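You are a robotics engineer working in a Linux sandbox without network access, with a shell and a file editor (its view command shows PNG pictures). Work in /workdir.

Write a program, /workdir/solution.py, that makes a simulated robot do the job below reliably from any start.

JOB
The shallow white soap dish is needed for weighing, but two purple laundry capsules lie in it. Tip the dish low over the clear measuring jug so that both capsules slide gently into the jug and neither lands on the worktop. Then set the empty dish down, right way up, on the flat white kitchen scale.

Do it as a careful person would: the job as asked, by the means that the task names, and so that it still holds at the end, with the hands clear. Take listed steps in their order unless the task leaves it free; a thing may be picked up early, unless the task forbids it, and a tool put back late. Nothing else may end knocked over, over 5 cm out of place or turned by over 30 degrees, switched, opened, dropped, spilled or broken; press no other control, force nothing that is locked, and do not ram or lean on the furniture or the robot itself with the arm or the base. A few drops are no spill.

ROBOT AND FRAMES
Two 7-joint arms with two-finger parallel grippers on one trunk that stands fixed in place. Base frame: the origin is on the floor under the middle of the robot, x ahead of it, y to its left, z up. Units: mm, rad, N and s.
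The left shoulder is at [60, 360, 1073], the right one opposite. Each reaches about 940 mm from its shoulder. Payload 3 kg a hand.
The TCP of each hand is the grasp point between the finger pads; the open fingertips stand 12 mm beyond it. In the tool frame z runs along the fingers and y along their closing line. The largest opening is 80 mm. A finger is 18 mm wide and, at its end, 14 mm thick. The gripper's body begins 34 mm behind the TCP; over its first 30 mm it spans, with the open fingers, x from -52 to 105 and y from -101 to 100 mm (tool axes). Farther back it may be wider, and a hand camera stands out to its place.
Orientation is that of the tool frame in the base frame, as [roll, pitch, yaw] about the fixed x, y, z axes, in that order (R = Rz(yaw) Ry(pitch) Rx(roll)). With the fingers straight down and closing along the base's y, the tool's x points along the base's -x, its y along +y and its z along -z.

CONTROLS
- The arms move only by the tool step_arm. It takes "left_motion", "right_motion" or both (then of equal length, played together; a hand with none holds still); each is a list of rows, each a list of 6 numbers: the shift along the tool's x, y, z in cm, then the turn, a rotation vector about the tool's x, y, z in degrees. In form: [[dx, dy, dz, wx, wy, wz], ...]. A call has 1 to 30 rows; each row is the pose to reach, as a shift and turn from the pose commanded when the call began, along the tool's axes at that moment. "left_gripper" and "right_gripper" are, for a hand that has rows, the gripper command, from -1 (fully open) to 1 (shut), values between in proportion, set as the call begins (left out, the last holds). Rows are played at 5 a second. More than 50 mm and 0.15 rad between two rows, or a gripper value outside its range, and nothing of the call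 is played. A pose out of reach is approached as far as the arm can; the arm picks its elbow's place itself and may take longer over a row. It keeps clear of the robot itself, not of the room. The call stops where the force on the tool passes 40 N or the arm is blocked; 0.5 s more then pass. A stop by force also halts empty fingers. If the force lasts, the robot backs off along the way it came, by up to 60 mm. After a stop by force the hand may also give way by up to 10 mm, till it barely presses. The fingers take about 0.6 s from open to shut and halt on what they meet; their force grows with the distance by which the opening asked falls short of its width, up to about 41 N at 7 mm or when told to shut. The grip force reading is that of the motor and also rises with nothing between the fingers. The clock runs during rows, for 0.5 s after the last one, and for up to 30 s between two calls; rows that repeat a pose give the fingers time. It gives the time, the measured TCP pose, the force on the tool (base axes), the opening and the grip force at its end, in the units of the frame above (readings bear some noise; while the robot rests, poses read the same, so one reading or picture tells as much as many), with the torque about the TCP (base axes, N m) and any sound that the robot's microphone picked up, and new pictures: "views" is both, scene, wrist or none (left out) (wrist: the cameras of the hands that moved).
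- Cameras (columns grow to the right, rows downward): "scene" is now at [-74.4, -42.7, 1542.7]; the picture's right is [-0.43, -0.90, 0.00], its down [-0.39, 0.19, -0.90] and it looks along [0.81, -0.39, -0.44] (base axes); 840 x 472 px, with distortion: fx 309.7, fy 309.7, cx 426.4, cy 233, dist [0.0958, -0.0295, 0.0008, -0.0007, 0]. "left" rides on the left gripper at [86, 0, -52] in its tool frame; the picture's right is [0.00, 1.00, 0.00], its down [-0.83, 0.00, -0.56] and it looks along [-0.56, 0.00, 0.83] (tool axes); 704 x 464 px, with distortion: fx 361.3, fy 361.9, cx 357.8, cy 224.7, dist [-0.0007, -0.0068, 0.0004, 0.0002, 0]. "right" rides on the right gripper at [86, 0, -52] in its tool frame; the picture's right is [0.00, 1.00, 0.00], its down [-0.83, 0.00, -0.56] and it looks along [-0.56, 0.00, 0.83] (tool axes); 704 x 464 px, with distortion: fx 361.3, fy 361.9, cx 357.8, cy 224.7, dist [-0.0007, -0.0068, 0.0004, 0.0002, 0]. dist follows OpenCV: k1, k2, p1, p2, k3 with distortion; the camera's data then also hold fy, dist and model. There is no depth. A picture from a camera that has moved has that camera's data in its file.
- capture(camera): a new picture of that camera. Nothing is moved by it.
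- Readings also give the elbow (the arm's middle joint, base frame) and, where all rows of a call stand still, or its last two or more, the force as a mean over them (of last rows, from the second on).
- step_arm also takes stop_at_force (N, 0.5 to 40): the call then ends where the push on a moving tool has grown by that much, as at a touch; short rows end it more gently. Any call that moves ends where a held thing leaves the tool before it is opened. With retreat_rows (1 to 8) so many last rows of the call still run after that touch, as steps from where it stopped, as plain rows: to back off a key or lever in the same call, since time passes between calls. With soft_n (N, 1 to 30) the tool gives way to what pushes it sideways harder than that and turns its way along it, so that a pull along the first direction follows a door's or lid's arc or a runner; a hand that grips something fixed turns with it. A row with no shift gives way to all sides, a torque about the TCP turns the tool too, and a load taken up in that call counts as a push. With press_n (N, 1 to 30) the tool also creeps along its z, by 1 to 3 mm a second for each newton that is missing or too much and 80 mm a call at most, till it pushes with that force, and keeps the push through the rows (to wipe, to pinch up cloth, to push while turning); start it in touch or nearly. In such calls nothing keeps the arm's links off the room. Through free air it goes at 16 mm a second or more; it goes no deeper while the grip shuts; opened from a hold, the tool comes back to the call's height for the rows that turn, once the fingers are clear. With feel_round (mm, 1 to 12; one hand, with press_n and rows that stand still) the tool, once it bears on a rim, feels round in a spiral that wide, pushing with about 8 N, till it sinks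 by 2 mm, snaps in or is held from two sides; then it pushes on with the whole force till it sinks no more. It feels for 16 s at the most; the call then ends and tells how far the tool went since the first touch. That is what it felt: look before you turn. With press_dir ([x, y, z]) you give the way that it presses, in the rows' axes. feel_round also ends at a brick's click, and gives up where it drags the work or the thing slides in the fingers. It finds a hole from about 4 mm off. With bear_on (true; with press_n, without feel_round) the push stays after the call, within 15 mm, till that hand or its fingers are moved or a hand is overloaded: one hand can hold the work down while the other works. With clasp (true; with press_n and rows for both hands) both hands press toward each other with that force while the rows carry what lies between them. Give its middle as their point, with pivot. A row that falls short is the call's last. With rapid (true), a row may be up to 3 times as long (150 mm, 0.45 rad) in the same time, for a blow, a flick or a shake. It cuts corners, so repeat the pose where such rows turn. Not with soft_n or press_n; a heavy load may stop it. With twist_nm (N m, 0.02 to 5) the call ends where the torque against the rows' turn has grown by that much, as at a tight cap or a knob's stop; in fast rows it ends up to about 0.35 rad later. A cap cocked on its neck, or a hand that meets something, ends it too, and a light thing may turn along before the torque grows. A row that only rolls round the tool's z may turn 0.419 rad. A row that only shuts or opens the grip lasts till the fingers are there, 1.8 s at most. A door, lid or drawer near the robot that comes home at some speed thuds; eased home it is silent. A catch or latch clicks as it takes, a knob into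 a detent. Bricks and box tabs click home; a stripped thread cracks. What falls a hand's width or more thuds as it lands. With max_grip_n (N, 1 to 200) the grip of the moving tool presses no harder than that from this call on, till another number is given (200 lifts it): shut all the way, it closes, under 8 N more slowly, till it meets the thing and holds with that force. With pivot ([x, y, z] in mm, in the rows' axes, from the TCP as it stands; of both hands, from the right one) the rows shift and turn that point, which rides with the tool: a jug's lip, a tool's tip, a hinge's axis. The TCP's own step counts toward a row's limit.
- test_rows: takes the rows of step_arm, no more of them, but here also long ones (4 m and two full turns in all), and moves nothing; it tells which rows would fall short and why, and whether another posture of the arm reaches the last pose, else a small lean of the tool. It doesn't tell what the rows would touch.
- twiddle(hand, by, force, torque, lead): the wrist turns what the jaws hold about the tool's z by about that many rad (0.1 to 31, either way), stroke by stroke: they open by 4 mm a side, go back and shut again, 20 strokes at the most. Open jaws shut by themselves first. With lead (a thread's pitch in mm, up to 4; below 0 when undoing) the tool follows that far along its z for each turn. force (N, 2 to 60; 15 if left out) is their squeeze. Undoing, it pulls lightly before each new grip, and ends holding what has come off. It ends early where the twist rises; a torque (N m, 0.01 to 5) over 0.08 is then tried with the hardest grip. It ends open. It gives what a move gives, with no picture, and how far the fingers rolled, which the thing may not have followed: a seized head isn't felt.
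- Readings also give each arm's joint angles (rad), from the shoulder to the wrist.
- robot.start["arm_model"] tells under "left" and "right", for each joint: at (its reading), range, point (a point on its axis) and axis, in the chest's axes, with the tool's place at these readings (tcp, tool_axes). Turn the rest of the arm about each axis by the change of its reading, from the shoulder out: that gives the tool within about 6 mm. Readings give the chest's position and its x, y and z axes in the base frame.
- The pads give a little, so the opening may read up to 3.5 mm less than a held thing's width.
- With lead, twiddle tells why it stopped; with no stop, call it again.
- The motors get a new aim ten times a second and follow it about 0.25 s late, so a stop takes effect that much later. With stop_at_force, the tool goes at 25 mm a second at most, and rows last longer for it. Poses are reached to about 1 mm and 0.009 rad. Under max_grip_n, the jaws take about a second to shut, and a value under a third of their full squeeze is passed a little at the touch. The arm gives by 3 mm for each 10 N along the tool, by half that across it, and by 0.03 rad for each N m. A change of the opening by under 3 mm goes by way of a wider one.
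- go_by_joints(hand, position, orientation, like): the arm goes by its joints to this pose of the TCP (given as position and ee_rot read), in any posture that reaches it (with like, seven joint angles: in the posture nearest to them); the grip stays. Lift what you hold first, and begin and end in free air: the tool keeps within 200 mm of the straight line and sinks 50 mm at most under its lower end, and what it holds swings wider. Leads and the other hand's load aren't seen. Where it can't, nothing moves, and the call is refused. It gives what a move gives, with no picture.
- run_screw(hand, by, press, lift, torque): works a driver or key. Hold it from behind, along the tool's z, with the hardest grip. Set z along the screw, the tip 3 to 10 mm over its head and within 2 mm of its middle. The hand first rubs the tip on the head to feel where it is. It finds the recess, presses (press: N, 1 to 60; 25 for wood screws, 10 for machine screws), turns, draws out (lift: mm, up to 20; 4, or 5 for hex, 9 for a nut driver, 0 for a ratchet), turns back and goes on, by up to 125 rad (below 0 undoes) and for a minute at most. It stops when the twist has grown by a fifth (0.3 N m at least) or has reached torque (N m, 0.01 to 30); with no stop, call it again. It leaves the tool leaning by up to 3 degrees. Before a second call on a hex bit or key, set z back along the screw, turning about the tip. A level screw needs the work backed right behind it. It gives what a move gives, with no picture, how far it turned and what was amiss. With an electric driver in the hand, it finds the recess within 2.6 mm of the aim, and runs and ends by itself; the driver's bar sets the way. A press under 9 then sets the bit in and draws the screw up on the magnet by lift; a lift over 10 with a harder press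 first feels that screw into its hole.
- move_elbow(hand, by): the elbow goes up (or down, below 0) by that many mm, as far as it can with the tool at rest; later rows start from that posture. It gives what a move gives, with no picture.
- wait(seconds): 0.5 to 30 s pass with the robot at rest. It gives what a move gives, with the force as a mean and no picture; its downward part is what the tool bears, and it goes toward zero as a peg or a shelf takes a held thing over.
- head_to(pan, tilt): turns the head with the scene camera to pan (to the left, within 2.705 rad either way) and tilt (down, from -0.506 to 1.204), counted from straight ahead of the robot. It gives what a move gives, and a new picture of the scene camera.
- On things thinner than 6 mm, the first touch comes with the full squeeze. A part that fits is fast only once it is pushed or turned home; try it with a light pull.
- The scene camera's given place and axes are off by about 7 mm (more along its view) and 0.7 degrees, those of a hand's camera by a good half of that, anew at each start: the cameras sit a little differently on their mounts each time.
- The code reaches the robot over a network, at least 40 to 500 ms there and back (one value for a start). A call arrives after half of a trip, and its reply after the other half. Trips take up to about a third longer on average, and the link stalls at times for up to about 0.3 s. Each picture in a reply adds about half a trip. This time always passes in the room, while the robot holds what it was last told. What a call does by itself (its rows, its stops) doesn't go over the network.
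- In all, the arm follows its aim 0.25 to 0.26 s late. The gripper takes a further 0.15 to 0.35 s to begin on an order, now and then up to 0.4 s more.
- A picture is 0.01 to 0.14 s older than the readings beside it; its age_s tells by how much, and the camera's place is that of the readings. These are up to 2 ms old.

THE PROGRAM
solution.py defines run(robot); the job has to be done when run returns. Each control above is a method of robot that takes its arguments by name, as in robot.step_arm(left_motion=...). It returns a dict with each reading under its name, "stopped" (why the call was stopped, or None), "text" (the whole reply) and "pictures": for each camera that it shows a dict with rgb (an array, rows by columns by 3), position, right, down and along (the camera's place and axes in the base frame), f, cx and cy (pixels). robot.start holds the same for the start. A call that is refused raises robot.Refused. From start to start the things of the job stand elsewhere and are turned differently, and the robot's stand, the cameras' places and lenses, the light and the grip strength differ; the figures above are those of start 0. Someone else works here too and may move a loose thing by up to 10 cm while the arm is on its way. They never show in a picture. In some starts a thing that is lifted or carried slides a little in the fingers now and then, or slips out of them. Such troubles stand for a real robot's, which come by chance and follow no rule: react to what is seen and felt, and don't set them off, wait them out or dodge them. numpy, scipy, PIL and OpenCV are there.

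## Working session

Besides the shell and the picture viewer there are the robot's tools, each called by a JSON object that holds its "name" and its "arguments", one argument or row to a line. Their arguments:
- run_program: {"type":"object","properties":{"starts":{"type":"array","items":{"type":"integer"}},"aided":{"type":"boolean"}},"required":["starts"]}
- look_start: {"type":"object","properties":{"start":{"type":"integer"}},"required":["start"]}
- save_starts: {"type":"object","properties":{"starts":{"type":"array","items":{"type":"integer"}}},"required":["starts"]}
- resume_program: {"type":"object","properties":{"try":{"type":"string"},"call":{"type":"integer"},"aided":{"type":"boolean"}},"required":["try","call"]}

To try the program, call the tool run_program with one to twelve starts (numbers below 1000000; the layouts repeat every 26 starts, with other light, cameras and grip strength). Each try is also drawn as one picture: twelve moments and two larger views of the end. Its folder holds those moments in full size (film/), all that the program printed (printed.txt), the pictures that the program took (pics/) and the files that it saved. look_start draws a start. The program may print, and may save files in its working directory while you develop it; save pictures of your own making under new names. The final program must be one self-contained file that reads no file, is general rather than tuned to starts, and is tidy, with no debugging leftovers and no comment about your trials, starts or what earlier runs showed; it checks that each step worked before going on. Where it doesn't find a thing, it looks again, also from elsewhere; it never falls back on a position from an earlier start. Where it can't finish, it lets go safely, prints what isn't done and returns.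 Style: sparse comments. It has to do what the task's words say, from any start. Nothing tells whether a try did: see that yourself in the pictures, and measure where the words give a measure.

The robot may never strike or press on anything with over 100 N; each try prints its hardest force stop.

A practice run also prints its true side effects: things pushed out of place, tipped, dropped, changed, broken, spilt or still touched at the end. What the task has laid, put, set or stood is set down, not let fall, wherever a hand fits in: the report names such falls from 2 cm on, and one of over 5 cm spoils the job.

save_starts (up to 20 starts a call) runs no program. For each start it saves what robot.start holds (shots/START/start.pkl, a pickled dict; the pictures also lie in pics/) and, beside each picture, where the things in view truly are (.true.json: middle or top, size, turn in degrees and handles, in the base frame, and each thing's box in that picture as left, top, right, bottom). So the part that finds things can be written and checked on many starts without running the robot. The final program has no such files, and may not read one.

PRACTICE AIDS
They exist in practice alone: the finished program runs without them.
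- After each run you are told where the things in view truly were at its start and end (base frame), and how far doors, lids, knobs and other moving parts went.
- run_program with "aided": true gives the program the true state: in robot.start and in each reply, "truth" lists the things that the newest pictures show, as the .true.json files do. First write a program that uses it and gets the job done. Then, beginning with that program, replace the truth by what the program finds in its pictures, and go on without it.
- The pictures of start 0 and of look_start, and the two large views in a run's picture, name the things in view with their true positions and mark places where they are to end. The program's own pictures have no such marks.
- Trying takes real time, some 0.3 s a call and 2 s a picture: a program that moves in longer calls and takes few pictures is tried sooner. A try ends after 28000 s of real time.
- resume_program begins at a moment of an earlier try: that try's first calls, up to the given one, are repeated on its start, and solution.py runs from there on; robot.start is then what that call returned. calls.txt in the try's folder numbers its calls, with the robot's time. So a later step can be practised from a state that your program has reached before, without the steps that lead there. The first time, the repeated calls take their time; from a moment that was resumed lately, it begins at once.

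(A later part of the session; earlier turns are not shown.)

{"name": "run_program", "arguments": {
  "starts": [3,29,55,81,107,133],
  "aided": true
}}

```text
start 3: the program ran to its end; ended at 45 s after 21 calls; force stops 0; side effects: none; picture: runs/009_start3/film.png
truly, at the start (base frame, mm): soap dish middle [609.0, -156.0, 922.0], turned 45.0 degrees; measuring jug middle [725.0, -378.0, 982.0], turned 22.0 degrees; laundry capsule middle [593.0, -172.0, 929.0], turned 45.0 degrees; laundry capsule middle [624.0, -141.0, 929.0], turned 45.0 degrees; kitchen scale pan top [805.0, -70.0, 928.0], turned -135.0 degrees; tap spout middle [603.0, -741.0, 1182.0], turned to 0.0 degrees (shut 0.0, open 60.0)
truly, at the end (base frame, mm): soap dish middle [805.0, -67.0, 940.0], turned 137.0 degrees; measuring jug middle [721.0, -385.0, 982.0], turned 23.0 degrees; laundry capsule middle [726.0, -399.0, 934.0], turned 80.0 degrees; laundry capsule middle [706.0, -369.0, 932.0], turned -144.0 degrees; kitchen scale pan top [805.0, -70.0, 928.0], turned -135.0 degrees; kitchen scale middle [793.0, -57.0, 919.0], turned -135.0 degrees; kitchen scale tare button middle [693.0, -36.0, 929.0], slid to -0.0 (shut 0.0, open 2.0); top laundry counter drawer middle [864.0, -164.0, 780.0], slid to 0.0 (shut 0.0, open 475.0); sponge middle [899.0, -404.0, 926.0]; scrubbing brush middle [1092.0, -267.0, 952.0], turned -145.0 degrees; second laundry counter drawer middle [864.0, -164.0, 636.0], slid to 0.0 (shut 0.0, open 475.0)
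truly, parts that move: tap spout turns from 0 (shut) to 60 (open) degrees: 0 at the start, 0 to 0 on the way, 0 at the end; kitchen scale tare button slides from 0 (shut) to 2 (open) mm: -0 at the start, -0 to -0 on the way, -0 at the end; top laundry counter drawer slides from 0 (shut) to 475 (open) mm: 0 at the start, 0 to 0 on the way, 0 at the end; second laundry counter drawer slides from 0 (shut) to 475 (open) mm: 0 at the start, 0 to 0 on the way, 0 at the end; tap lever turns from 0 (shut) to 40 (open) degrees: -0 at the start, -0 to -0 on the way, -0 at the end
laun', [726.0, -399.0, 934.0], 80.0, 90), ('laun', [706.0, -369.0, 932.0], -144.0, 90), ('kitc', [805.0, -70.0, 928.0], -135.0, None)] [] 3.7
go [ 702. -390. 1154.] err [-0.4  0.3  0.4] [-0.1 -0.1  0. ] q [0.155, 0.284, 0.115, 1.759, -1.304, 1.518, -2.552] F [0.2, -0.3, -2.6] w 3.7
90 28.9 [('soap', [708.0, -404.0, 1110.0], 166.0, 91), ('meas', [721.0, -385.0, 982.0], 23.0, 0), ('laun', [726.0, -399.0, 934.0], 80.0, 90), ('laun', [706.0, -369.0, 932.0], -144.0, 90), ('kitc', [805.0, -70.0, 928.0], -135.0, None)] [] 3.7
go [ 704. -375. 1163.] err [ 0.2 -0.9 -0.4] [ 0.1 -0.   0.1] q [0.215, 0.34, 0.106, 1.731, -1.421, 1.644, -2.576] F [0.8, 0.4, -1.0] w 3.7
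100 30.8 [('soap', [710.0, -395.0, 1122.0], 165.0, 101), ('meas', [721.0, -385.0, 982.0], 23.0, 0), ('laun', [726.0, -399.0, 934.0], 80.0, 90), ('laun', [706.0, -369.0, 932.0], -144.0, 90), ('kitc', [805.0, -70.0, 928.0], -135.0, None)] [] 3.7
END None [('soap', [710.0, -395.0, 1122.0], 165.0, 100), ('meas', [721.0, -385.0, 982.0], 23.0, 0), ('laun', [726.0, -399.0, 934.0], 80.0, 90), ('laun', [706.0, -369.0, 932.0], -144.0, 90), ('kitc', [805.0, -70.0, 928.0], -135.0, None)] [] None
go [ 688. -466. 1135.] err [ 1.   0.5 -0.7] [-0.5  0.2 -0. ] q [-0.182, 0.058, 0.038, 1.939, -0.19, 0.803, -3.021] F [0.1, 0.4, -1.6] w 3.6
go [ 678. -261. 1112.] err [-1.  -0.4 -0.9] [ 0.2 -0.3  0. ] q [-0.024, 0.005, 0.183, 2.117, 0.03, 0.555, -2.428] F [0.2, 0.5, -1.5] w 3.6
go [ 768.  -93. 1000.] err [ 1.  -0.3 -0.4] [0.1 0.2 0.2] q [0.291, 0.532, 0.101, 1.635, -0.457, 0.593, -1.597] F [-0.1, -0.4, -1.2] w 3.6
hover 38.5 [('soap', [806.0, -66.0, 977.0], 138.0, 11), ('meas', [721.0, -385.0, 982.0], 23.0, 0), ('laun', [726.0, -399.0, 934.0], 80.0, 90), ('laun', [706.0, -369.0, 932.0], -144.0, 90), ('kitc', [805.0, -70.0, 928.0], -135.0, None)] [] 3.6
STOPPED stopped in row 10 (right hand): the force on the tool changed by as much as was asked; the commanded pose now lies on the row's line, as far along as the tool got
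go [768. -93. 944.] err [  8.9  -7.3 -23.9] [0.  0.2 0. ] q [0.3, 0.571, 0.086, 1.651, -0.487, 0.545, -1.566] F [0.0, 0.3, -2.5] w 3.6
go [ 752. -109. 1016.] err [-1.2 -0.3 -0. ] [-0.  -0.  -0.1] q [0.265, 0.454, 0.117, 1.721, -0.45, 0.59, -1.613] F [-0.7, 1.2, 0.1] w 12.7
off 44.8 [('soap', [805.0, -67.0, 940.0], 137.0, 0), ('meas', [721.0, -385.0, 982.0], 23.0, 0), ('laun', [726.0, -399.0, 934.0], 80.0, 90), ('laun', [706.0, -369.0, 932.0], -144.0, 90), ('kitc', [805.0, -70.0, 928.0], -135.0, None)] [] 12.7

start 29: the program ran to its end; ended at 46 s after 21 calls; force stops 0; side effects: none; picture: runs/009_start29/film.png
truly, at the start (base frame, mm): soap dish middle [609.0, -156.0, 922.0], turned 45.0 degrees; measuring jug middle [725.0, -378.0, 982.0], turned 22.0 degrees; laundry capsule middle [593.0, -172.0, 929.0], turned 45.0 degrees; laundry capsule middle [624.0, -141.0, 929.0], turned 45.0 degrees; kitchen scale pan top [805.0, -70.0, 928.0], turned -135.0 degrees; tap spout middle [603.0, -740.0, 1182.0], turned to 0.0 degrees (shut 0.0, open 60.0)
truly, at the end (base frame, mm): soap dish middle [805.0, -69.0, 940.0], turned 135.0 degrees; measuring jug middle [724.0, -377.0, 982.0], turned 22.0 degrees; laundry capsule middle [725.0, -356.0, 932.0], turned 146.0 degrees; laundry capsule middle [696.0, -380.0, 923.0], turned 147.0 degrees; kitchen scale pan top [805.0, -70.0, 928.0], turned -135.0 degrees; kitchen scale middle [793.0, -57.0, 919.0], turned -135.0 degrees; kitchen scale tare button middle [693.0, -35.0, 929.0], slid to -0.0 (shut 0.0, open 2.0); top laundry counter drawer middle [864.0, -164.0, 780.0], slid to 0.0 (shut 0.0, open 475.0); sponge middle [899.0, -404.0, 926.0]; scrubbing brush middle [1092.0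, -267.0, 952.0], turned -145.0 degrees; second laundry counter drawer middle [864.0, -164.0, 636.0], slid to 0.0 (shut 0.0, open 475.0)
truly, parts that move: tap spout turns from 0 (shut) to 60 (open) degrees: 0 at the start, 0 to 0 on the way, 0 at the end; kitchen scale tare button slides from 0 (shut) to 2 (open) mm: -0 at the start, -0 to -0 on the way, -0 at the end; top laundry counter drawer slides from 0 (shut) to 475 (open) mm: 0 at the start, 0 to 0 on the way, 0 at the end; second laundry counter drawer slides from 0 (shut) to 475 (open) mm: 0 at the start, 0 to 0 on the way, 0 at the end; tap lever turns from 0 (shut) to 40 (open) degrees: -0 at the start, -0 to -0 on the way, -0 at the end
aun', [725.0, -356.0, 932.0], 146.0, 90), ('laun', [696.0, -380.0, 923.0], 147.0, 180), ('kitc', [805.0, -70.0, 928.0], -135.0, None)] [] 3.4
go [ 687. -394. 1154.] err [0.8 0.3 0.6] [ 0.1  0.1 -0.2] q [0.241, 0.241, 0.016, 1.819, -1.285, 1.491, -2.548] F [0.6, -0.7, -1.6] w 3.4
90 28.7 [('soap', [695.0, -407.0, 1111.0], 170.0, 91), ('meas', [724.0, -377.0, 982.0], 22.0, 0), ('laun', [725.0, -356.0, 932.0], 146.0, 90), ('laun', [696.0, -380.0, 923.0], 147.0, 180), ('kitc', [805.0, -70.0, 928.0], -135.0, None)] [] 3.4
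go [ 690. -379. 1163.] err [-0.4 -0.3 -1.3] [ 0.  -0.2  0.2] q [0.295, 0.295, 0.016, 1.791, -1.393, 1.625, -2.562] F [0.1, -0.4, -0.9] w 3.4
100 30.6 [('soap', [695.0, -397.0, 1123.0], 170.0, 100), ('meas', [724.0, -377.0, 982.0], 22.0, 0), ('laun', [725.0, -356.0, 932.0], 146.0, 90), ('laun', [696.0, -380.0, 923.0], 147.0, 180), ('kitc', [805.0, -70.0, 928.0], -135.0, None)] [] 3.4
END None [('soap', [695.0, -397.0, 1123.0], 170.0, 100), ('meas', [724.0, -377.0, 982.0], 22.0, 0), ('laun', [725.0, -356.0, 932.0], 146.0, 90), ('laun', [696.0, -380.0, 923.0], 147.0, 180), ('kitc', [805.0, -70.0, 928.0], -135.0, None)] [] None
go [ 674. -470. 1135.] err [0.4 1.4 0.3] [ 0.1  0.2 -0.3] q [-0.058, 0.016, -0.101, 1.995, -0.166, 0.784, -3.054] F [-0.3, -0.5, -0.9] w 3.4
go [ 680. -257. 1112.] err [-0.1 -0.4  0.3] [-0.4 -0.   0.2] q [0.103, 0.014, 0.061, 2.107, 0.003, 0.56, -2.395] F [0.1, -0.1, -2.2] w 3.4
go [ 768.  -93. 1000.] err [-0.1  0.8  1.7] [ 0.  -0.1 -0.2] q [0.374, 0.534, 0.005, 1.639, -0.374, 0.581, -1.651] F [-0.7, 0.3, -0.7] w 3.4
hover 38.0 [('soap', [805.0, -70.0, 987.0], 135.0, 1), ('meas', [724.0, -377.0, 982.0], 22.0, 0), ('laun', [725.0, -356.0, 932.0], 146.0, 90), ('laun', [696.0, -380.0, 923.0], 147.0, 180), ('kitc', [805.0, -70.0, 928.0], -135.0, None)] [] 3.4
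STOPPED stopped in row 14 (right hand): the force on the tool changed by as much as was asked; the commanded pose now lies on the row's line, as far along as the tool got
go [768. -93. 944.] err [ 2.4 -3.3 -6.3] [0.1 0.  0.3] q [0.387, 0.602, -0.017, 1.653, -0.408, 0.497, -1.597] F [-0.4, 0.4, -1.0] w 3.4
go [ 752. -109. 1016.] err [0.1 0.7 0.4] [0.1 0.1 0.2] q [0.353, 0.45, 0.014, 1.728, -0.38, 0.569, -1.649] F [0.6, 0.1, 0.4] w 11.6
off 45.5 [('soap', [805.0, -69.0, 940.0], 135.0, 0), ('meas', [724.0, -377.0, 982.0], 22.0, 0), ('laun', [725.0, -356.0, 932.0], 146.0, 90), ('laun', [696.0, -380.0, 923.0], 147.0, 180), ('kitc', [805.0, -70.0, 928.0], -135.0, None)] [] 11.6

start 55: the program ran to its end; ended at 47 s after 21 calls; force stops 0; side effects: none; picture: runs/009_start55/film.png
truly, at the start (base frame, mm): soap dish middle [609.0, -156.0, 922.0], turned 45.0 degrees; measuring jug middle [725.0, -378.0, 982.0], turned 22.0 degrees; laundry capsule middle [593.0, -172.0, 929.0], turned 45.0 degrees; laundry capsule middle [624.0, -141.0, 929.0], turned 45.0 degrees; kitchen scale pan top [805.0, -70.0, 928.0], turned -135.0 degrees
truly, at the end (base frame, mm): soap dish middle [805.0, -69.0, 940.0], turned 135.0 degrees; measuring jug middle [724.0, -379.0, 982.0], turned 21.0 degrees; laundry capsule middle [703.0, -400.0, 923.0], turned -16.0 degrees; laundry capsule middle [705.0, -370.0, 932.0], turned 167.0 degrees; kitchen scale pan top [805.0, -70.0, 928.0], turned -135.0 degrees; kitchen scale middle [793.0, -57.0, 919.0], turned -135.0 degrees; kitchen scale tare button middle [693.0, -35.0, 929.0], slid to -0.0 (shut 0.0, open 2.0); top laundry counter drawer middle [864.0, -164.0, 780.0], slid to 0.0 (shut 0.0, open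 475.0); sponge middle [899.0, -404.0, 926.0]; scrubbing brush middle [1092.0, -267.0, 952.0], turned -145.0 degrees; second laundry counter drawer middle [864.0, -164.0, 636.0], slid to 0.0 (shut 0.0, open 475.0)
truly, parts that move: kitchen scale tare button slides from 0 (shut) to 2 (open) mm: -0 at the start, -0 to -0 on the way, -0 at the end; top laundry counter drawer slides from 0 (shut) to 475 (open) mm: 0 at the start, 0 to 0 on the way, 0 at the end; second laundry counter drawer slides from 0 (shut) to 475 (open) mm: 0 at the start, 0 to 0 on the way, 0 at the end; tap spout turns from 0 (shut) to 60 (open) degrees: 0 at the start, 0 to 0 on the way, 0 at the end; tap lever turns from 0 (shut) to 40 (open) degrees: -0 at the start, -0 to -0 on the way, -0 at the end
'laun', [703.0, -400.0, 923.0], -16.0, 0), ('laun', [705.0, -370.0, 932.0], 167.0, 90), ('kitc', [805.0, -70.0, 928.0], -135.0, None)] [] 3.3
go [ 698. -418. 1154.] err [-0.4 -0.1 -0.4] [-0.1 -0.1  0.1] q [0.133, 0.255, 0.086, 1.801, -1.318, 1.466, -2.553] F [-0.5, 1.1, -1.5] w 3.3
90 29.8 [('soap', [706.0, -429.0, 1112.0], 170.0, 91), ('meas', [724.0, -379.0, 982.0], 21.0, 0), ('laun', [703.0, -400.0, 923.0], -16.0, 0), ('laun', [705.0, -370.0, 932.0], 167.0, 90), ('kitc', [805.0, -70.0, 928.0], -135.0, None)] [] 3.3
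go [ 701. -403. 1163.] err [-0.4 -0.2  0.1] [ 0.3  0.  -0.2] q [0.187, 0.304, 0.08, 1.778, -1.429, 1.592, -2.578] F [-0.2, 0.4, -2.3] w 3.3
100 31.8 [('soap', [708.0, -421.0, 1123.0], 170.0, 101), ('meas', [724.0, -379.0, 982.0], 21.0, 0), ('laun', [703.0, -400.0, 923.0], -16.0, 0), ('laun', [705.0, -370.0, 932.0], 167.0, 90), ('kitc', [805.0, -70.0, 928.0], -135.0, None)] [] 3.3
END None [('soap', [708.0, -421.0, 1123.0], 170.0, 100), ('meas', [724.0, -379.0, 982.0], 21.0, 0), ('laun', [703.0, -400.0, 923.0], -16.0, 0), ('laun', [705.0, -370.0, 932.0], 167.0, 90), ('kitc', [805.0, -70.0, 928.0], -135.0, None)] [] None
go [ 685. -494. 1135.] err [ 1.4  0.3 -0.3] [-0.3  0.2 -0.2] q [-0.194, 0.063, 0.003, 1.936, -0.161, 0.792, -3.089] F [0.0, -0.4, -2.0] w 3.3
go [ 680. -258. 1112.] err [ 0.4 -0.6 -1.4] [-0.  -0.1  0.2] q [-0.009, 0.01, 0.171, 2.107, 0.014, 0.56, -2.407] F [-0.6, -1.0, -1.0] w 3.3
go [ 768.  -93. 1000.] err [-0.5 -0.   0.4] [ 0.4  0.  -0.3] q [0.302, 0.534, 0.091, 1.639, -0.449, 0.585, -1.607] F [0.1, 0.8, -0.9] w 3.3
hover 39.5 [('soap', [805.0, -70.0, 989.0], 135.0, 1), ('meas', [724.0, -379.0, 982.0], 21.0, 0), ('laun', [703.0, -400.0, 923.0], -16.0, 0), ('laun', [705.0, -370.0, 932.0], 167.0, 90), ('kitc', [805.0, -70.0, 928.0], -135.0, None)] [] 3.3
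STOPPED stopped in row 14 (right hand): the force on the tool changed by as much as was asked; the commanded pose now lies on the row's line, as far along as the tool got
go [768. -93. 944.] err [ 1.  -3.  -5.8] [0.4 0.2 0.2] q [0.321, 0.602, 0.061, 1.656, -0.492, 0.499, -1.546] F [-0.6, 1.0, -1.9] w 3.3
go [ 752. -109. 1016.] err [ 0.6  1.4 -0.8] [ 0.1 -0.   0.3] q [0.272, 0.449, 0.105, 1.728, -0.44, 0.583, -1.614] F [0.8, 0.2, -0.1] w 11.3
off 46.8 [('soap', [805.0, -69.0, 940.0], 135.0, 0), ('meas', [724.0, -379.0, 982.0], 21.0, 0), ('laun', [703.0, -400.0, 923.0], -16.0, 0), ('laun', [705.0, -370.0, 932.0], 167.0, 90), ('kitc', [805.0, -70.0, 928.0], -135.0, None)] [] 11.3

start 81: the program ran to its end; ended at 43 s after 21 calls; force stops 0; side effects: none; picture: runs/009_start81/film.png
truly, at the start (base frame, mm): soap dish middle [609.0, -156.0, 922.0], turned 45.0 degrees; measuring jug middle [725.0, -378.0, 982.0], turned 22.0 degrees; laundry capsule middle [593.0, -172.0, 929.0], turned 45.0 degrees; laundry capsule middle [624.0, -141.0, 929.0], turned 45.0 degrees; kitchen scale pan top [805.0, -70.0, 928.0], turned -135.0 degrees; tap spout middle [603.0, -741.0, 1182.0], turned to 0.0 degrees (shut 0.0, open 60.0)
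truly, at the end (base frame, mm): soap dish middle [805.0, -69.0, 940.0], turned 135.0 degrees; measuring jug middle [725.0, -378.0, 982.0], turned 22.0 degrees; laundry capsule middle [803.0, -280.0, 919.0], turned 142.0 degrees; laundry capsule middle [703.0, -329.0, 1064.0], turned -175.0 degrees; kitchen scale pan top [805.0, -70.0, 928.0], turned -135.0 degrees; kitchen scale middle [793.0, -57.0, 919.0], turned -135.0 degrees; kitchen scale tare button middle [693.0, -36.0, 929.0], slid to -0.0 (shut 0.0, open 2.0); top laundry counter drawer middle [864.0, -164.0, 780.0], slid to 0.0 (shut 0.0, open 475.0); sponge middle [899.0, -404.0, 926.0]; scrubbing brush middle [1092.0, -267.0, 952.0], turned -145.0 degrees; second laundry counter drawer middle [864.0, -164.0, 636.0], slid to 0.0 (shut 0.0, open 475.0)
truly, parts that move: tap spout turns from 0 (shut) to 60 (open) degrees: 0 at the start, 0 to 0 on the way, 0 at the end; kitchen scale tare button slides from 0 (shut) to 2 (open) mm: -0 at the start, -0 to -0 on the way, -0 at the end; top laundry counter drawer slides from 0 (shut) to 475 (open) mm: 0 at the start, 0 to 0 on the way, 0 at the end; second laundry counter drawer slides from 0 (shut) to 475 (open) mm: 0 at the start, 0 to 0 on the way, 0 at the end; tap lever turns from 0 (shut) to 40 (open) degrees: -0 at the start, -0 to -0 on the way, -0 at the end
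, -280.0, 919.0], 142.0, 0), ('laun', [703.0, -329.0, 1064.0], -175.0, 180), ('kitc', [805.0, -70.0, 928.0], -135.0, None)] [] 3.7
go [ 708. -368. 1154.] err [-0.2  0.7 -0.2] [0.1 0.2 0.1] q [0.274, 0.318, 0.021, 1.709, -1.267, 1.531, -2.564] F [0.4, 0.1, 0.2] w 3.7
90 27.6 [('soap', [716.0, -379.0, 1112.0], 170.0, 91), ('meas', [725.0, -378.0, 982.0], 22.0, 0), ('laun', [803.0, -280.0, 919.0], 142.0, 0), ('laun', [703.0, -329.0, 1064.0], -175.0, 180), ('kitc', [805.0, -70.0, 928.0], -135.0, None)] [] 3.7
go [ 711. -353. 1163.] err [ 0.6 -0.8  0.5] [-0.  -0.3  0.1] q [0.332, 0.384, 0.009, 1.667, -1.379, 1.658, -2.594] F [-0.3, 0.7, -2.1] w 3.7
100 29.4 [('soap', [719.0, -372.0, 1122.0], 170.0, 101), ('meas', [725.0, -378.0, 982.0], 22.0, 0), ('laun', [803.0, -280.0, 919.0], 142.0, 0), ('laun', [703.0, -329.0, 1064.0], -175.0, 180), ('kitc', [805.0, -70.0, 928.0], -135.0, None)] [] 3.7
END None [('soap', [719.0, -372.0, 1122.0], 170.0, 101), ('meas', [725.0, -378.0, 982.0], 22.0, 0), ('laun', [803.0, -280.0, 919.0], 142.0, 0), ('laun', [703.0, -329.0, 1064.0], -175.0, 180), ('kitc', [805.0, -70.0, 928.0], -135.0, None)] [] None
go [ 695. -444. 1135.] err [ 0.4  0.7 -1.3] [-0.2 -0.1 -0.2] q [-0.08, 0.068, -0.026, 1.922, -0.192, 0.819, -2.988] F [-0.3, 0.5, -1.1] w 3.7
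go [ 680. -258. 1112.] err [ 0.4  0.3 -0.6] [-0.1  0.  -0. ] q [0.058, 0.014, 0.105, 2.107, 0.014, 0.557, -2.41] F [0.3, -0.7, -1.6] w 3.7
go [ 768.  -93. 1000.] err [-1.3 -0.9 -0.9] [0.2 0.1 0.2] q [0.351, 0.532, 0.037, 1.637, -0.403, 0.583, -1.623] F [-0.3, 0.6, -0.7] w 3.7
hover 36.2 [('soap', [805.0, -69.0, 990.0], 135.0, 1), ('meas', [725.0, -378.0, 982.0], 22.0, 0), ('laun', [803.0, -280.0, 919.0], 142.0, 0), ('laun', [703.0, -329.0, 1064.0], -175.0, 180), ('kitc', [805.0, -70.0, 928.0], -135.0, None)] [] 3.7
STOPPED stopped in row 15 (right hand): the force on the tool changed by as much as was asked; the commanded pose now lies on the row's line, as far along as the tool got
go [768. -93. 944.] err [ 1.7 -2.3 -5.5] [ 0.5 -0.1 -0.3] q [0.356, 0.6, 0.017, 1.662, -0.442, 0.487, -1.588] F [0.0, 0.0, -1.9] w 3.7
go [ 752. -109. 1016.] err [-0.5  0.2  0.9] [-0.2 -0.2  0. ] q [0.321, 0.454, 0.054, 1.719, -0.401, 0.585, -1.642] F [-1.3, -0.1, -0.1] w 11.6
off 43.2 [('soap', [805.0, -69.0, 940.0], 135.0, 0), ('meas', [725.0, -378.0, 982.0], 22.0, 0), ('laun', [803.0, -280.0, 919.0], 142.0, 0), ('laun', [703.0, -329.0, 1064.0], -175.0, 180), ('kitc', [805.0, -70.0, 928.0], -135.0, None)] [] 11.6

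start 107: the program ran to its end; ended at 46 s after 21 calls; force stops 0; side effects: none; picture: runs/009_start107/film.png
truly, at the start (base frame, mm): soap dish middle [609.0, -156.0, 922.0], turned 45.0 degrees; measuring jug middle [725.0, -378.0, 982.0], turned 22.0 degrees; laundry capsule middle [593.0, -172.0, 929.0], turned 45.0 degrees; laundry capsule middle [624.0, -141.0, 929.0], turned 45.0 degrees; kitchen scale pan top [805.0, -70.0, 928.0], turned -135.0 degrees
truly, at the end (base frame, mm): soap dish middle [805.0, -70.0, 940.0], turned 135.0 degrees; measuring jug middle [725.0, -377.0, 982.0], turned 21.0 degrees; laundry capsule middle [734.0, -380.0, 923.0], turned -172.0 degrees; laundry capsule middle [694.0, -390.0, 932.0], turned 9.0 degrees; kitchen scale pan top [805.0, -70.0, 928.0], turned -135.0 degrees; kitchen scale middle [793.0, -57.0, 919.0], turned -135.0 degrees; kitchen scale tare button middle [693.0, -36.0, 929.0], slid to -0.0 (shut 0.0, open 2.0); top laundry counter drawer middle [864.0, -164.0, 780.0], slid to 0.0 (shut 0.0, open 475.0); sponge middle [899.0, -404.0, 926.0]; scrubbing brush middle [1092.0, -267.0, 952.0], turned -145.0 degrees; second laundry counter drawer middle [864.0, -164.0, 636.0], slid to 0.0 (shut 0.0, open 475.0)
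truly, parts that move: kitchen scale tare button slides from 0 (shut) to 2 (open) mm: -0 at the start, -0 to -0 on the way, -0 at the end; top laundry counter drawer slides from 0 (shut) to 475 (open) mm: 0 at the start, 0 to 0 on the way, 0 at the end; second laundry counter drawer slides from 0 (shut) to 475 (open) mm: 0 at the start, 0 to 0 on the way, 0 at the end; tap spout turns from 0 (shut) to 60 (open) degrees: 0 at the start, 0 to 0 on the way, 0 at the end; tap lever turns from 0 (shut) to 40 (open) degrees: -0 at the start, -0 to -0 on the way, -0 at the end
82.0], 21.0, 0), ('laun', [734.0, -380.0, 923.0], -172.0, 0), ('laun', [694.0, -390.0, 932.0], 9.0, 30), ('kitc', [805.0, -70.0, 928.0], -135.0, None)] [] 3.6
go [ 703. -396. 1154.] err [-0.4 -0.6  0.7] [0.  0.3 0.3] q [0.173, 0.279, 0.079, 1.77, -1.304, 1.491, -2.552] F [0.4, -0.4, -2.4] w 3.6
90 28.6 [('soap', [710.0, -409.0, 1110.0], 170.0, 90), ('meas', [725.0, -377.0, 982.0], 21.0, 0), ('laun', [734.0, -380.0, 923.0], -172.0, 0), ('laun', [694.0, -390.0, 932.0], 9.0, 30), ('kitc', [805.0, -70.0, 928.0], -135.0, None)] [] 3.6
go [ 705. -381. 1163.] err [ 1.2  0.3 -0.1] [ 0.1 -0.2 -0.1] q [0.234, 0.34, 0.072, 1.726, -1.414, 1.63, -2.585] F [-0.3, -1.1, -0.8] w 3.6
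100 30.6 [('soap', [712.0, -400.0, 1123.0], 170.0, 100), ('meas', [725.0, -377.0, 982.0], 21.0, 0), ('laun', [734.0, -380.0, 923.0], -172.0, 0), ('laun', [694.0, -390.0, 932.0], 9.0, 30), ('kitc', [805.0, -70.0, 928.0], -135.0, None)] [] 3.6
END None [('soap', [712.0, -400.0, 1123.0], 170.0, 100), ('meas', [725.0, -377.0, 982.0], 21.0, 0), ('laun', [734.0, -380.0, 923.0], -172.0, 0), ('laun', [694.0, -390.0, 932.0], 9.0, 30), ('kitc', [805.0, -70.0, 928.0], -135.0, None)] [] None
go [ 689. -473. 1135.] err [-0.  -0.1 -0.1] [ 0.   0.1 -0.2] q [-0.166, 0.065, 0.01, 1.934, -0.171, 0.801, -3.049] F [0.6, -0.7, -1.8] w 3.6
go [ 680. -257. 1112.] err [-1.3 -0.6 -2.1] [-0.1 -0.2 -0.3] q [0.002, 0.01, 0.164, 2.107, 0.009, 0.564, -2.409] F [-0.4, -0.2, -1.4] w 3.6
go [ 768.  -93. 1000.] err [1.3 0.4 3.2] [ 0.  -0.   0.1] q [0.305, 0.541, 0.086, 1.63, -0.44, 0.59, -1.611] F [0.4, -0.6, -1.3] w 3.6
hover 38.2 [('soap', [806.0, -71.0, 986.0], 135.0, 1), ('meas', [725.0, -377.0, 982.0], 21.0, 0), ('laun', [734.0, -380.0, 923.0], -172.0, 0), ('laun', [694.0, -390.0, 932.0], 9.0, 30), ('kitc', [805.0, -70.0, 928.0], -135.0, None)] [] 3.6
STOPPED stopped in row 14 (right hand): the force on the tool changed by as much as was asked; the commanded pose now lies on the row's line, as far along as the tool got
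go [768. -93. 944.] err [ 3.2 -2.3 -6.2] [0.3 0.1 0.1] q [0.321, 0.6, 0.058, 1.655, -0.483, 0.503, -1.555] F [0.3, 0.6, -2.4] w 3.6
go [ 752. -109. 1016.] err [ 0.  -0.2 -0. ] [-0.2  0.1  0.1] q [0.283, 0.454, 0.098, 1.717, -0.438, 0.592, -1.62] F [0.2, -0.2, -0.6] w 11.8
off 45.9 [('soap', [805.0, -70.0, 940.0], 135.0, 0), ('meas', [725.0, -377.0, 982.0], 21.0, 0), ('laun', [734.0, -380.0, 923.0], -172.0, 0), ('laun', [694.0, -390.0, 932.0], 9.0, 30), ('kitc', [805.0, -70.0, 928.0], -135.0, None)] [] 11.8

start 133: the program ran to its end; ended at 49 s after 21 calls; force stops 0; side effects: none; picture: runs/009_start133/film.png
truly, at the start (base frame, mm): soap dish middle [609.0, -156.0, 922.0], turned 45.0 degrees; measuring jug middle [725.0, -378.0, 982.0], turned 22.0 degrees; laundry capsule middle [593.0, -172.0, 929.0], turned 45.0 degrees; laundry capsule middle [624.0, -141.0, 929.0], turned 45.0 degrees; kitchen scale pan top [805.0, -70.0, 928.0], turned -135.0 degrees
truly, at the end (base frame, mm): soap dish middle [601.0, -135.0, 922.0], turned 49.0 degrees; measuring jug middle [725.0, -378.0, 982.0], turned 22.0 degrees; laundry capsule middle [588.0, -150.0, 929.0], turned 58.0 degrees; laundry capsule middle [621.0, -115.0, 929.0], turned 32.0 degrees; kitchen scale pan top [805.0, -70.0, 928.0], turned -135.0 degrees; kitchen scale middle [793.0, -57.0, 919.0], turned -135.0 degrees; kitchen scale tare button middle [693.0, -35.0, 929.0], slid to -0.0 (shut 0.0, open 2.0); top laundry counter drawer middle [864.0, -164.0, 780.0], slid to 0.0 (shut 0.0, open 475.0); sponge middle [899.0, -404.0, 926.0]; scrubbing brush middle [1092.0, -267.0, 952.0], turned -145.0 degrees; second laundry counter drawer middle [864.0, -164.0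, 636.0], slid to 0.0 (shut 0.0, open 475.0)
truly, parts that move: kitchen scale tare button slides from 0 (shut) to 2 (open) mm: -0 at the start, -0 to -0 on the way, -0 at the end; top laundry counter drawer slides from 0 (shut) to 475 (open) mm: 0 at the start, 0 to 0 on the way, 0 at the end; second laundry counter drawer slides from 0 (shut) to 475 (open) mm: 0 at the start, 0 to 0 on the way, 0 at the end; tap spout turns from 0 (shut) to 60 (open) degrees: 0 at the start, 0 to 0 on the way, 0 at the end; tap lever turns from 0 (shut) to 40 (open) degrees: -0 at the start, -0 to -0 on the way, -0 at the end
('meas', [725.0, -378.0, 982.0], 22.0, 0), ('laun', [588.0, -150.0, 929.0], 58.0, 0), ('laun', [621.0, -115.0, 929.0], 32.0, 0), ('kitc', [805.0, -70.0, 928.0], -135.0, None)] [] 0.0
go [ 718. -400. 1154.] err [ 0.5 -0.4  0.5] [0.  0.  0.5] q [0.155, 0.326, 0.089, 1.703, -1.311, 1.496, -2.567] F [0.9, -0.1, 0.1] w 0.0
90 30.6 [('soap', [601.0, -135.0, 922.0], 49.0, 0), ('meas', [725.0, -378.0, 982.0], 22.0, 0), ('laun', [588.0, -150.0, 929.0], 58.0, 0), ('laun', [621.0, -115.0, 929.0], 32.0, 0), ('kitc', [805.0, -70.0, 928.0], -135.0, None)] [] 0.0
go [ 720. -385. 1163.] err [-0.5  0.6 -0.3] [ 0.3 -0.2 -0.4] q [0.216, 0.375, 0.079, 1.677, -1.422, 1.62, -2.609] F [0.6, 1.6, 0.4] w 0.0
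100 32.8 [('soap', [601.0, -135.0, 922.0], 49.0, 0), ('meas', [725.0, -378.0, 982.0], 22.0, 0), ('laun', [588.0, -150.0, 929.0], 58.0, 0), ('laun', [621.0, -115.0, 929.0], 32.0, 0), ('kitc', [805.0, -70.0, 928.0], -135.0, None)] [] 0.0
END None [('soap', [601.0, -135.0, 922.0], 49.0, 0), ('meas', [725.0, -378.0, 982.0], 22.0, 0), ('laun', [588.0, -150.0, 929.0], 58.0, 0), ('laun', [621.0, -115.0, 929.0], 32.0, 0), ('kitc', [805.0, -70.0, 928.0], -135.0, None)] [] None
go [ 704. -477. 1135.] err [ 0.3 -0.4  0.3] [-0.3  0.4 -0.3] q [-0.223, 0.11, 0.072, 1.88, -0.183, 0.805, -3.044] F [-0.3, -0.2, 0.5] w 0.0
go [ 680. -258. 1112.] err [ 1.4 -1.  -2.2] [-0.1 -0.1  0.2] q [-0.054, 0.014, 0.216, 2.1, 0.01, 0.565, -2.403] F [-0.7, 0.5, 0.4] w 0.0
go [ 768.  -93. 1000.] err [-2.1  2.5 -1.4] [ 0.2 -0.  -0.3] q [0.274, 0.525, 0.126, 1.649, -0.475, 0.592, -1.592] F [-0.1, 0.2, 0.8] w 0.0
hover 40.9 [('soap', [601.0, -135.0, 922.0], 49.0, 0), ('meas', [725.0, -378.0, 982.0], 22.0, 0), ('laun', [588.0, -150.0, 929.0], 58.0, 0), ('laun', [621.0, -115.0, 929.0], 32.0, 0), ('kitc', [805.0, -70.0, 928.0], -135.0, None)] [] 0.0
STOPPED stopped in row 14 (right hand): the force on the tool changed by as much as was asked; the commanded pose now lies on the row's line, as far along as the tool got
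go [768. -93. 944.] err [ 1.5 -2.7 -1.3] [0.1 0.1 0.1] q [0.291, 0.616, 0.093, 1.642, -0.52, 0.51, -1.536] F [-0.1, 0.0, 0.5] w 0.0
go [ 752. -109. 1016.] err [-1.8  2.5  2.1] [0.2 0.2 0. ] q [0.246, 0.452, 0.136, 1.733, -0.473, 0.576, -1.595] F [0.0, -0.1, -0.1] w 12.1
off 48.8 [('soap', [601.0, -135.0, 922.0], 49.0, 0), ('meas', [725.0, -378.0, 982.0], 22.0, 0), ('laun', [588.0, -150.0, 929.0], 58.0, 0), ('laun', [621.0, -115.0, 929.0], 32.0, 0), ('kitc', [805.0, -70.0, 928.0], -135.0, None)] [] 12.1
```

```bash
cd /workdir; for s in 3 29 55 81 107 133; do echo "== $s"; grep -E '^(PARAM|pre|lift|over|60|70|80|STOP)' runs/009_start$s/printed.txt | sed "s/, ('kitc.*None)//; s/\.0//g; s/'//g" | cut -c1-200 | grep -v 'row 1[0-9]'; done
```

```text
== 3
PARAM 0 0
pre 5.3 [(soap, [609, -156, 922], 45, 0), (meas, [725, -378, 982], 22, 0), (laun, [593, -172, 929], 45, 0), (laun, [624, -141, 929], 45, 0)] [] 12.2
lift 14.2 [(soap, [607, -158, 1101], 45, 1), (meas, [725, -378, 982], 22, 0), (laun, [591, -173, 1108], 45, 1), (laun, [623, -142, 1108], 45, 1)] [] 3.7
over None [(soap, [708, -428, 1105], 169, 26), (meas, [725, -378, 982], 22, 0), (laun, [732, -422, 1106], 171, 26), (laun, [692, -411, 1107], 176, 26)] [] None
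60 23 [(soap, [708, -417, 1105], 167, 61), (meas, [725, -378, 982], 22, 0), (laun, [732, -411, 1101], 168, 64), (laun, [692, -400, 1100], 170, 64)] [] 3.7
70 25 [(soap, [710, -411, 1104], 167, 71), (meas, [721, -385, 982], 23, 0), (laun, [726, -399, 934], 80, 90), (laun, [706, -369, 932], -144, 90)] [heard: thud] 3.7
80 26.9 [(soap, [707, -410, 1107], 166, 81), (meas, [721, -385, 982], 23, 0), (laun, [726, -399, 934], 80, 90), (laun, [706, -369, 932], -144, 90)] [] 3.7
== 29
PARAM 15 15
pre 5.3 [(soap, [609, -156, 922], 45, 0), (meas, [725, -378, 982], 22, 0), (laun, [593, -172, 929], 45, 0), (laun, [624, -141, 929], 45, 0)] [] 12.3
lift 14.1 [(soap, [608, -157, 1100], 45, 1), (meas, [725, -378, 982], 22, 0), (laun, [593, -174, 1107], 44, 1), (laun, [626, -143, 1107], 47, 1)] [] 3.4
over None [(soap, [691, -437, 1108], 170, 26), (meas, [725, -378, 982], 22, 0), (laun, [715, -431, 1110], 172, 26), (laun, [673, -421, 1109], 178, 26)] [] None
60 22.9 [(soap, [692, -428, 1106], 170, 61), (meas, [725, -378, 982], 22, 0), (laun, [716, -422, 1102], 171, 61), (laun, [674, -413, 1100], 174, 61)] [] 3.4
70 24.9 [(soap, [692, -421, 1107], 170, 71), (meas, [724, -377, 982], 22, 0), (laun, [725, -356, 932], 146, 90), (laun, [696, -380, 923], 147, 180)] [heard: thud] 3.4
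80 26.8 [(soap, [693, -414, 1107], 170, 81), (meas, [724, -377, 982], 22, 0), (laun, [725, -356, 932], 146, 90), (laun, [696, -380, 923], 147, 180)] [] 3.4
== 55
PARAM 35 0
pre 5.6 [(soap, [609, -156, 922], 45, 0), (meas, [725, -378, 982], 22, 0), (laun, [593, -172, 929], 45, 0), (laun, [624, -141, 929], 45, 0)] [] 12.3
lift 14.9 [(soap, [609, -157, 1102], 45, 1), (meas, [725, -378, 982], 22, 0), (laun, [593, -172, 1109], 45, 1), (laun, [624, -141, 1109], 45, 1)] [] 3.3
over None [(soap, [704, -463, 1107], 170, 26), (meas, [725, -378, 982], 22, 0), (laun, [726, -463, 1113], 170, 26), (laun, [682, -455, 1113], 170, 26)] [] None
60 23.8 [(soap, [705, -449, 1105], 169, 61), (meas, [725, -378, 982], 22, 0), (laun, [727, -447, 1108], 169, 61), (laun, [684, -439, 1108], 169, 61)] [] 3.3
70 25.8 [(soap, [705, -443, 1108], 170, 71), (meas, [724, -379, 982], 21, 0), (laun, [703, -400, 923], -16, 0), (laun, [705, -370, 932], 167, 90)] [heard: thud] 3.3
80 27.8 [(soap, [706, -438, 1107], 170, 81), (meas, [724, -379, 982], 21, 0), (laun, [703, -400, 923], -16, 0), (laun, [705, -370, 932], 167, 90)] [] 3.3
== 81
PARAM -15 0
pre 4.9 [(soap, [609, -156, 922], 45, 0), (meas, [725, -378, 982], 22, 0), (laun, [593, -172, 929], 45, 0), (laun, [624, -141, 929], 45, 0)] [] 12
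lift 13.5 [(soap, [609, -156, 1102], 45, 1), (meas, [725, -378, 982], 22, 0), (laun, [594, -172, 1109], 45, 1), (laun, [625, -141, 1109], 45, 1)] [] 3.7
over None [(soap, [712, -413, 1109], 170, 26), (meas, [725, -378, 982], 22, 0), (laun, [734, -413, 1115], 170, 26), (laun, [690, -405, 1115], 170, 26)] [] None
60 21.8 [(soap, [714, -401, 1105], 170, 61), (meas, [725, -378, 982], 22, 0), (laun, [736, -398, 1108], 170, 61), (laun, [693, -391, 1108], 170, 61)] [] 3.7
70 23.6 [(soap, [714, -394, 1108], 170, 70), (meas, [725, -378, 982], 22, 0), (laun, [803, -280, 919], 142, 0), (laun, [703, -329, 1064], -175, 180)] [] 3.7
80 25.6 [(soap, [715, -386, 1107], 170, 81), (meas, [725, -378, 982], 22, 0), (laun, [803, -280, 919], 142, 0), (laun, [703, -329, 1064], -175, 180)] [] 3.7
== 107
PARAM 15 0
pre 5.1 [(soap, [609, -156, 922], 45, 0), (meas, [725, -378, 982], 22, 0), (laun, [593, -172, 929], 45, 0), (laun, [624, -141, 929], 45, 0)] [] 12.3
lift 13.9 [(soap, [611, -155, 1098], 45, 1), (meas, [725, -378, 982], 22, 0), (laun, [596, -171, 1105], 45, 1), (laun, [627, -140, 1105], 45, 1)] [] 3.6
over None [(soap, [704, -442, 1107], 170, 26), (meas, [725, -378, 982], 22, 0), (laun, [726, -442, 1113], 170, 26), (laun, [683, -435, 1113], 170, 26)] [] None
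60 22.7 [(soap, [706, -430, 1104], 170, 61), (meas, [725, -378, 982], 22, 0), (laun, [731, -425, 1102], 172, 61), (laun, [692, -414, 1095], 172, 61)] [] 3.6
70 24.7 [(soap, [708, -424, 1107], 170, 71), (meas, [725, -377, 982], 21, 0), (laun, [734, -380, 923], -172, 0), (laun, [694, -390, 932], 9, 30)] [heard: thud, thud] 3.6
80 26.7 [(soap, [709, -416, 1108], 170, 81), (meas, [725, -377, 982], 21, 0), (laun, [734, -380, 923], -172, 0), (laun, [694, -390, 932], 9, 30)] [] 3.6
== 133
PARAM 15 -15
pre 5.6 [(soap, [609, -156, 922], 45, 0), (meas, [725, -378, 982], 22, 0), (laun, [593, -172, 929], 45, 0), (laun, [624, -141, 929], 45, 0)] [] 12.1
STOPPED stopped in row 9 (right hand): the held thing left the tool; the commanded pose is now the measured one
lift 14.9 [(soap, [601, -135, 922], 49, 0), (meas, [725, -378, 982], 22, 0), (laun, [588, -150, 929], 58, 0), (laun, [621, -115, 929], 32, 0)] [] 0
over None [(soap, [601, -135, 922], 49, 0), (meas, [725, -378, 982], 22, 0), (laun, [588, -150, 929], 58, 0), (laun, [621, -115, 929], 32, 0)] [] None
60 24.3 [(soap, [601, -135, 922], 49, 0), (meas, [725, -378, 982], 22, 0), (laun, [588, -150, 929], 58, 0), (laun, [621, -115, 929], 32, 0)] [] 0
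70 26.4 [(soap, [601, -135, 922], 49, 0), (meas, [725, -378, 982], 22, 0), (laun, [588, -150, 929], 58, 0), (laun, [621, -115, 929], 32, 0)] [] 0
80 28.5 [(soap, [601, -135, 922], 49, 0), (meas, [725, -378, 982], 22, 0), (laun, [588, -150, 929], 58, 0), (laun, [621, -115, 929], 32, 0)] [] 0
```

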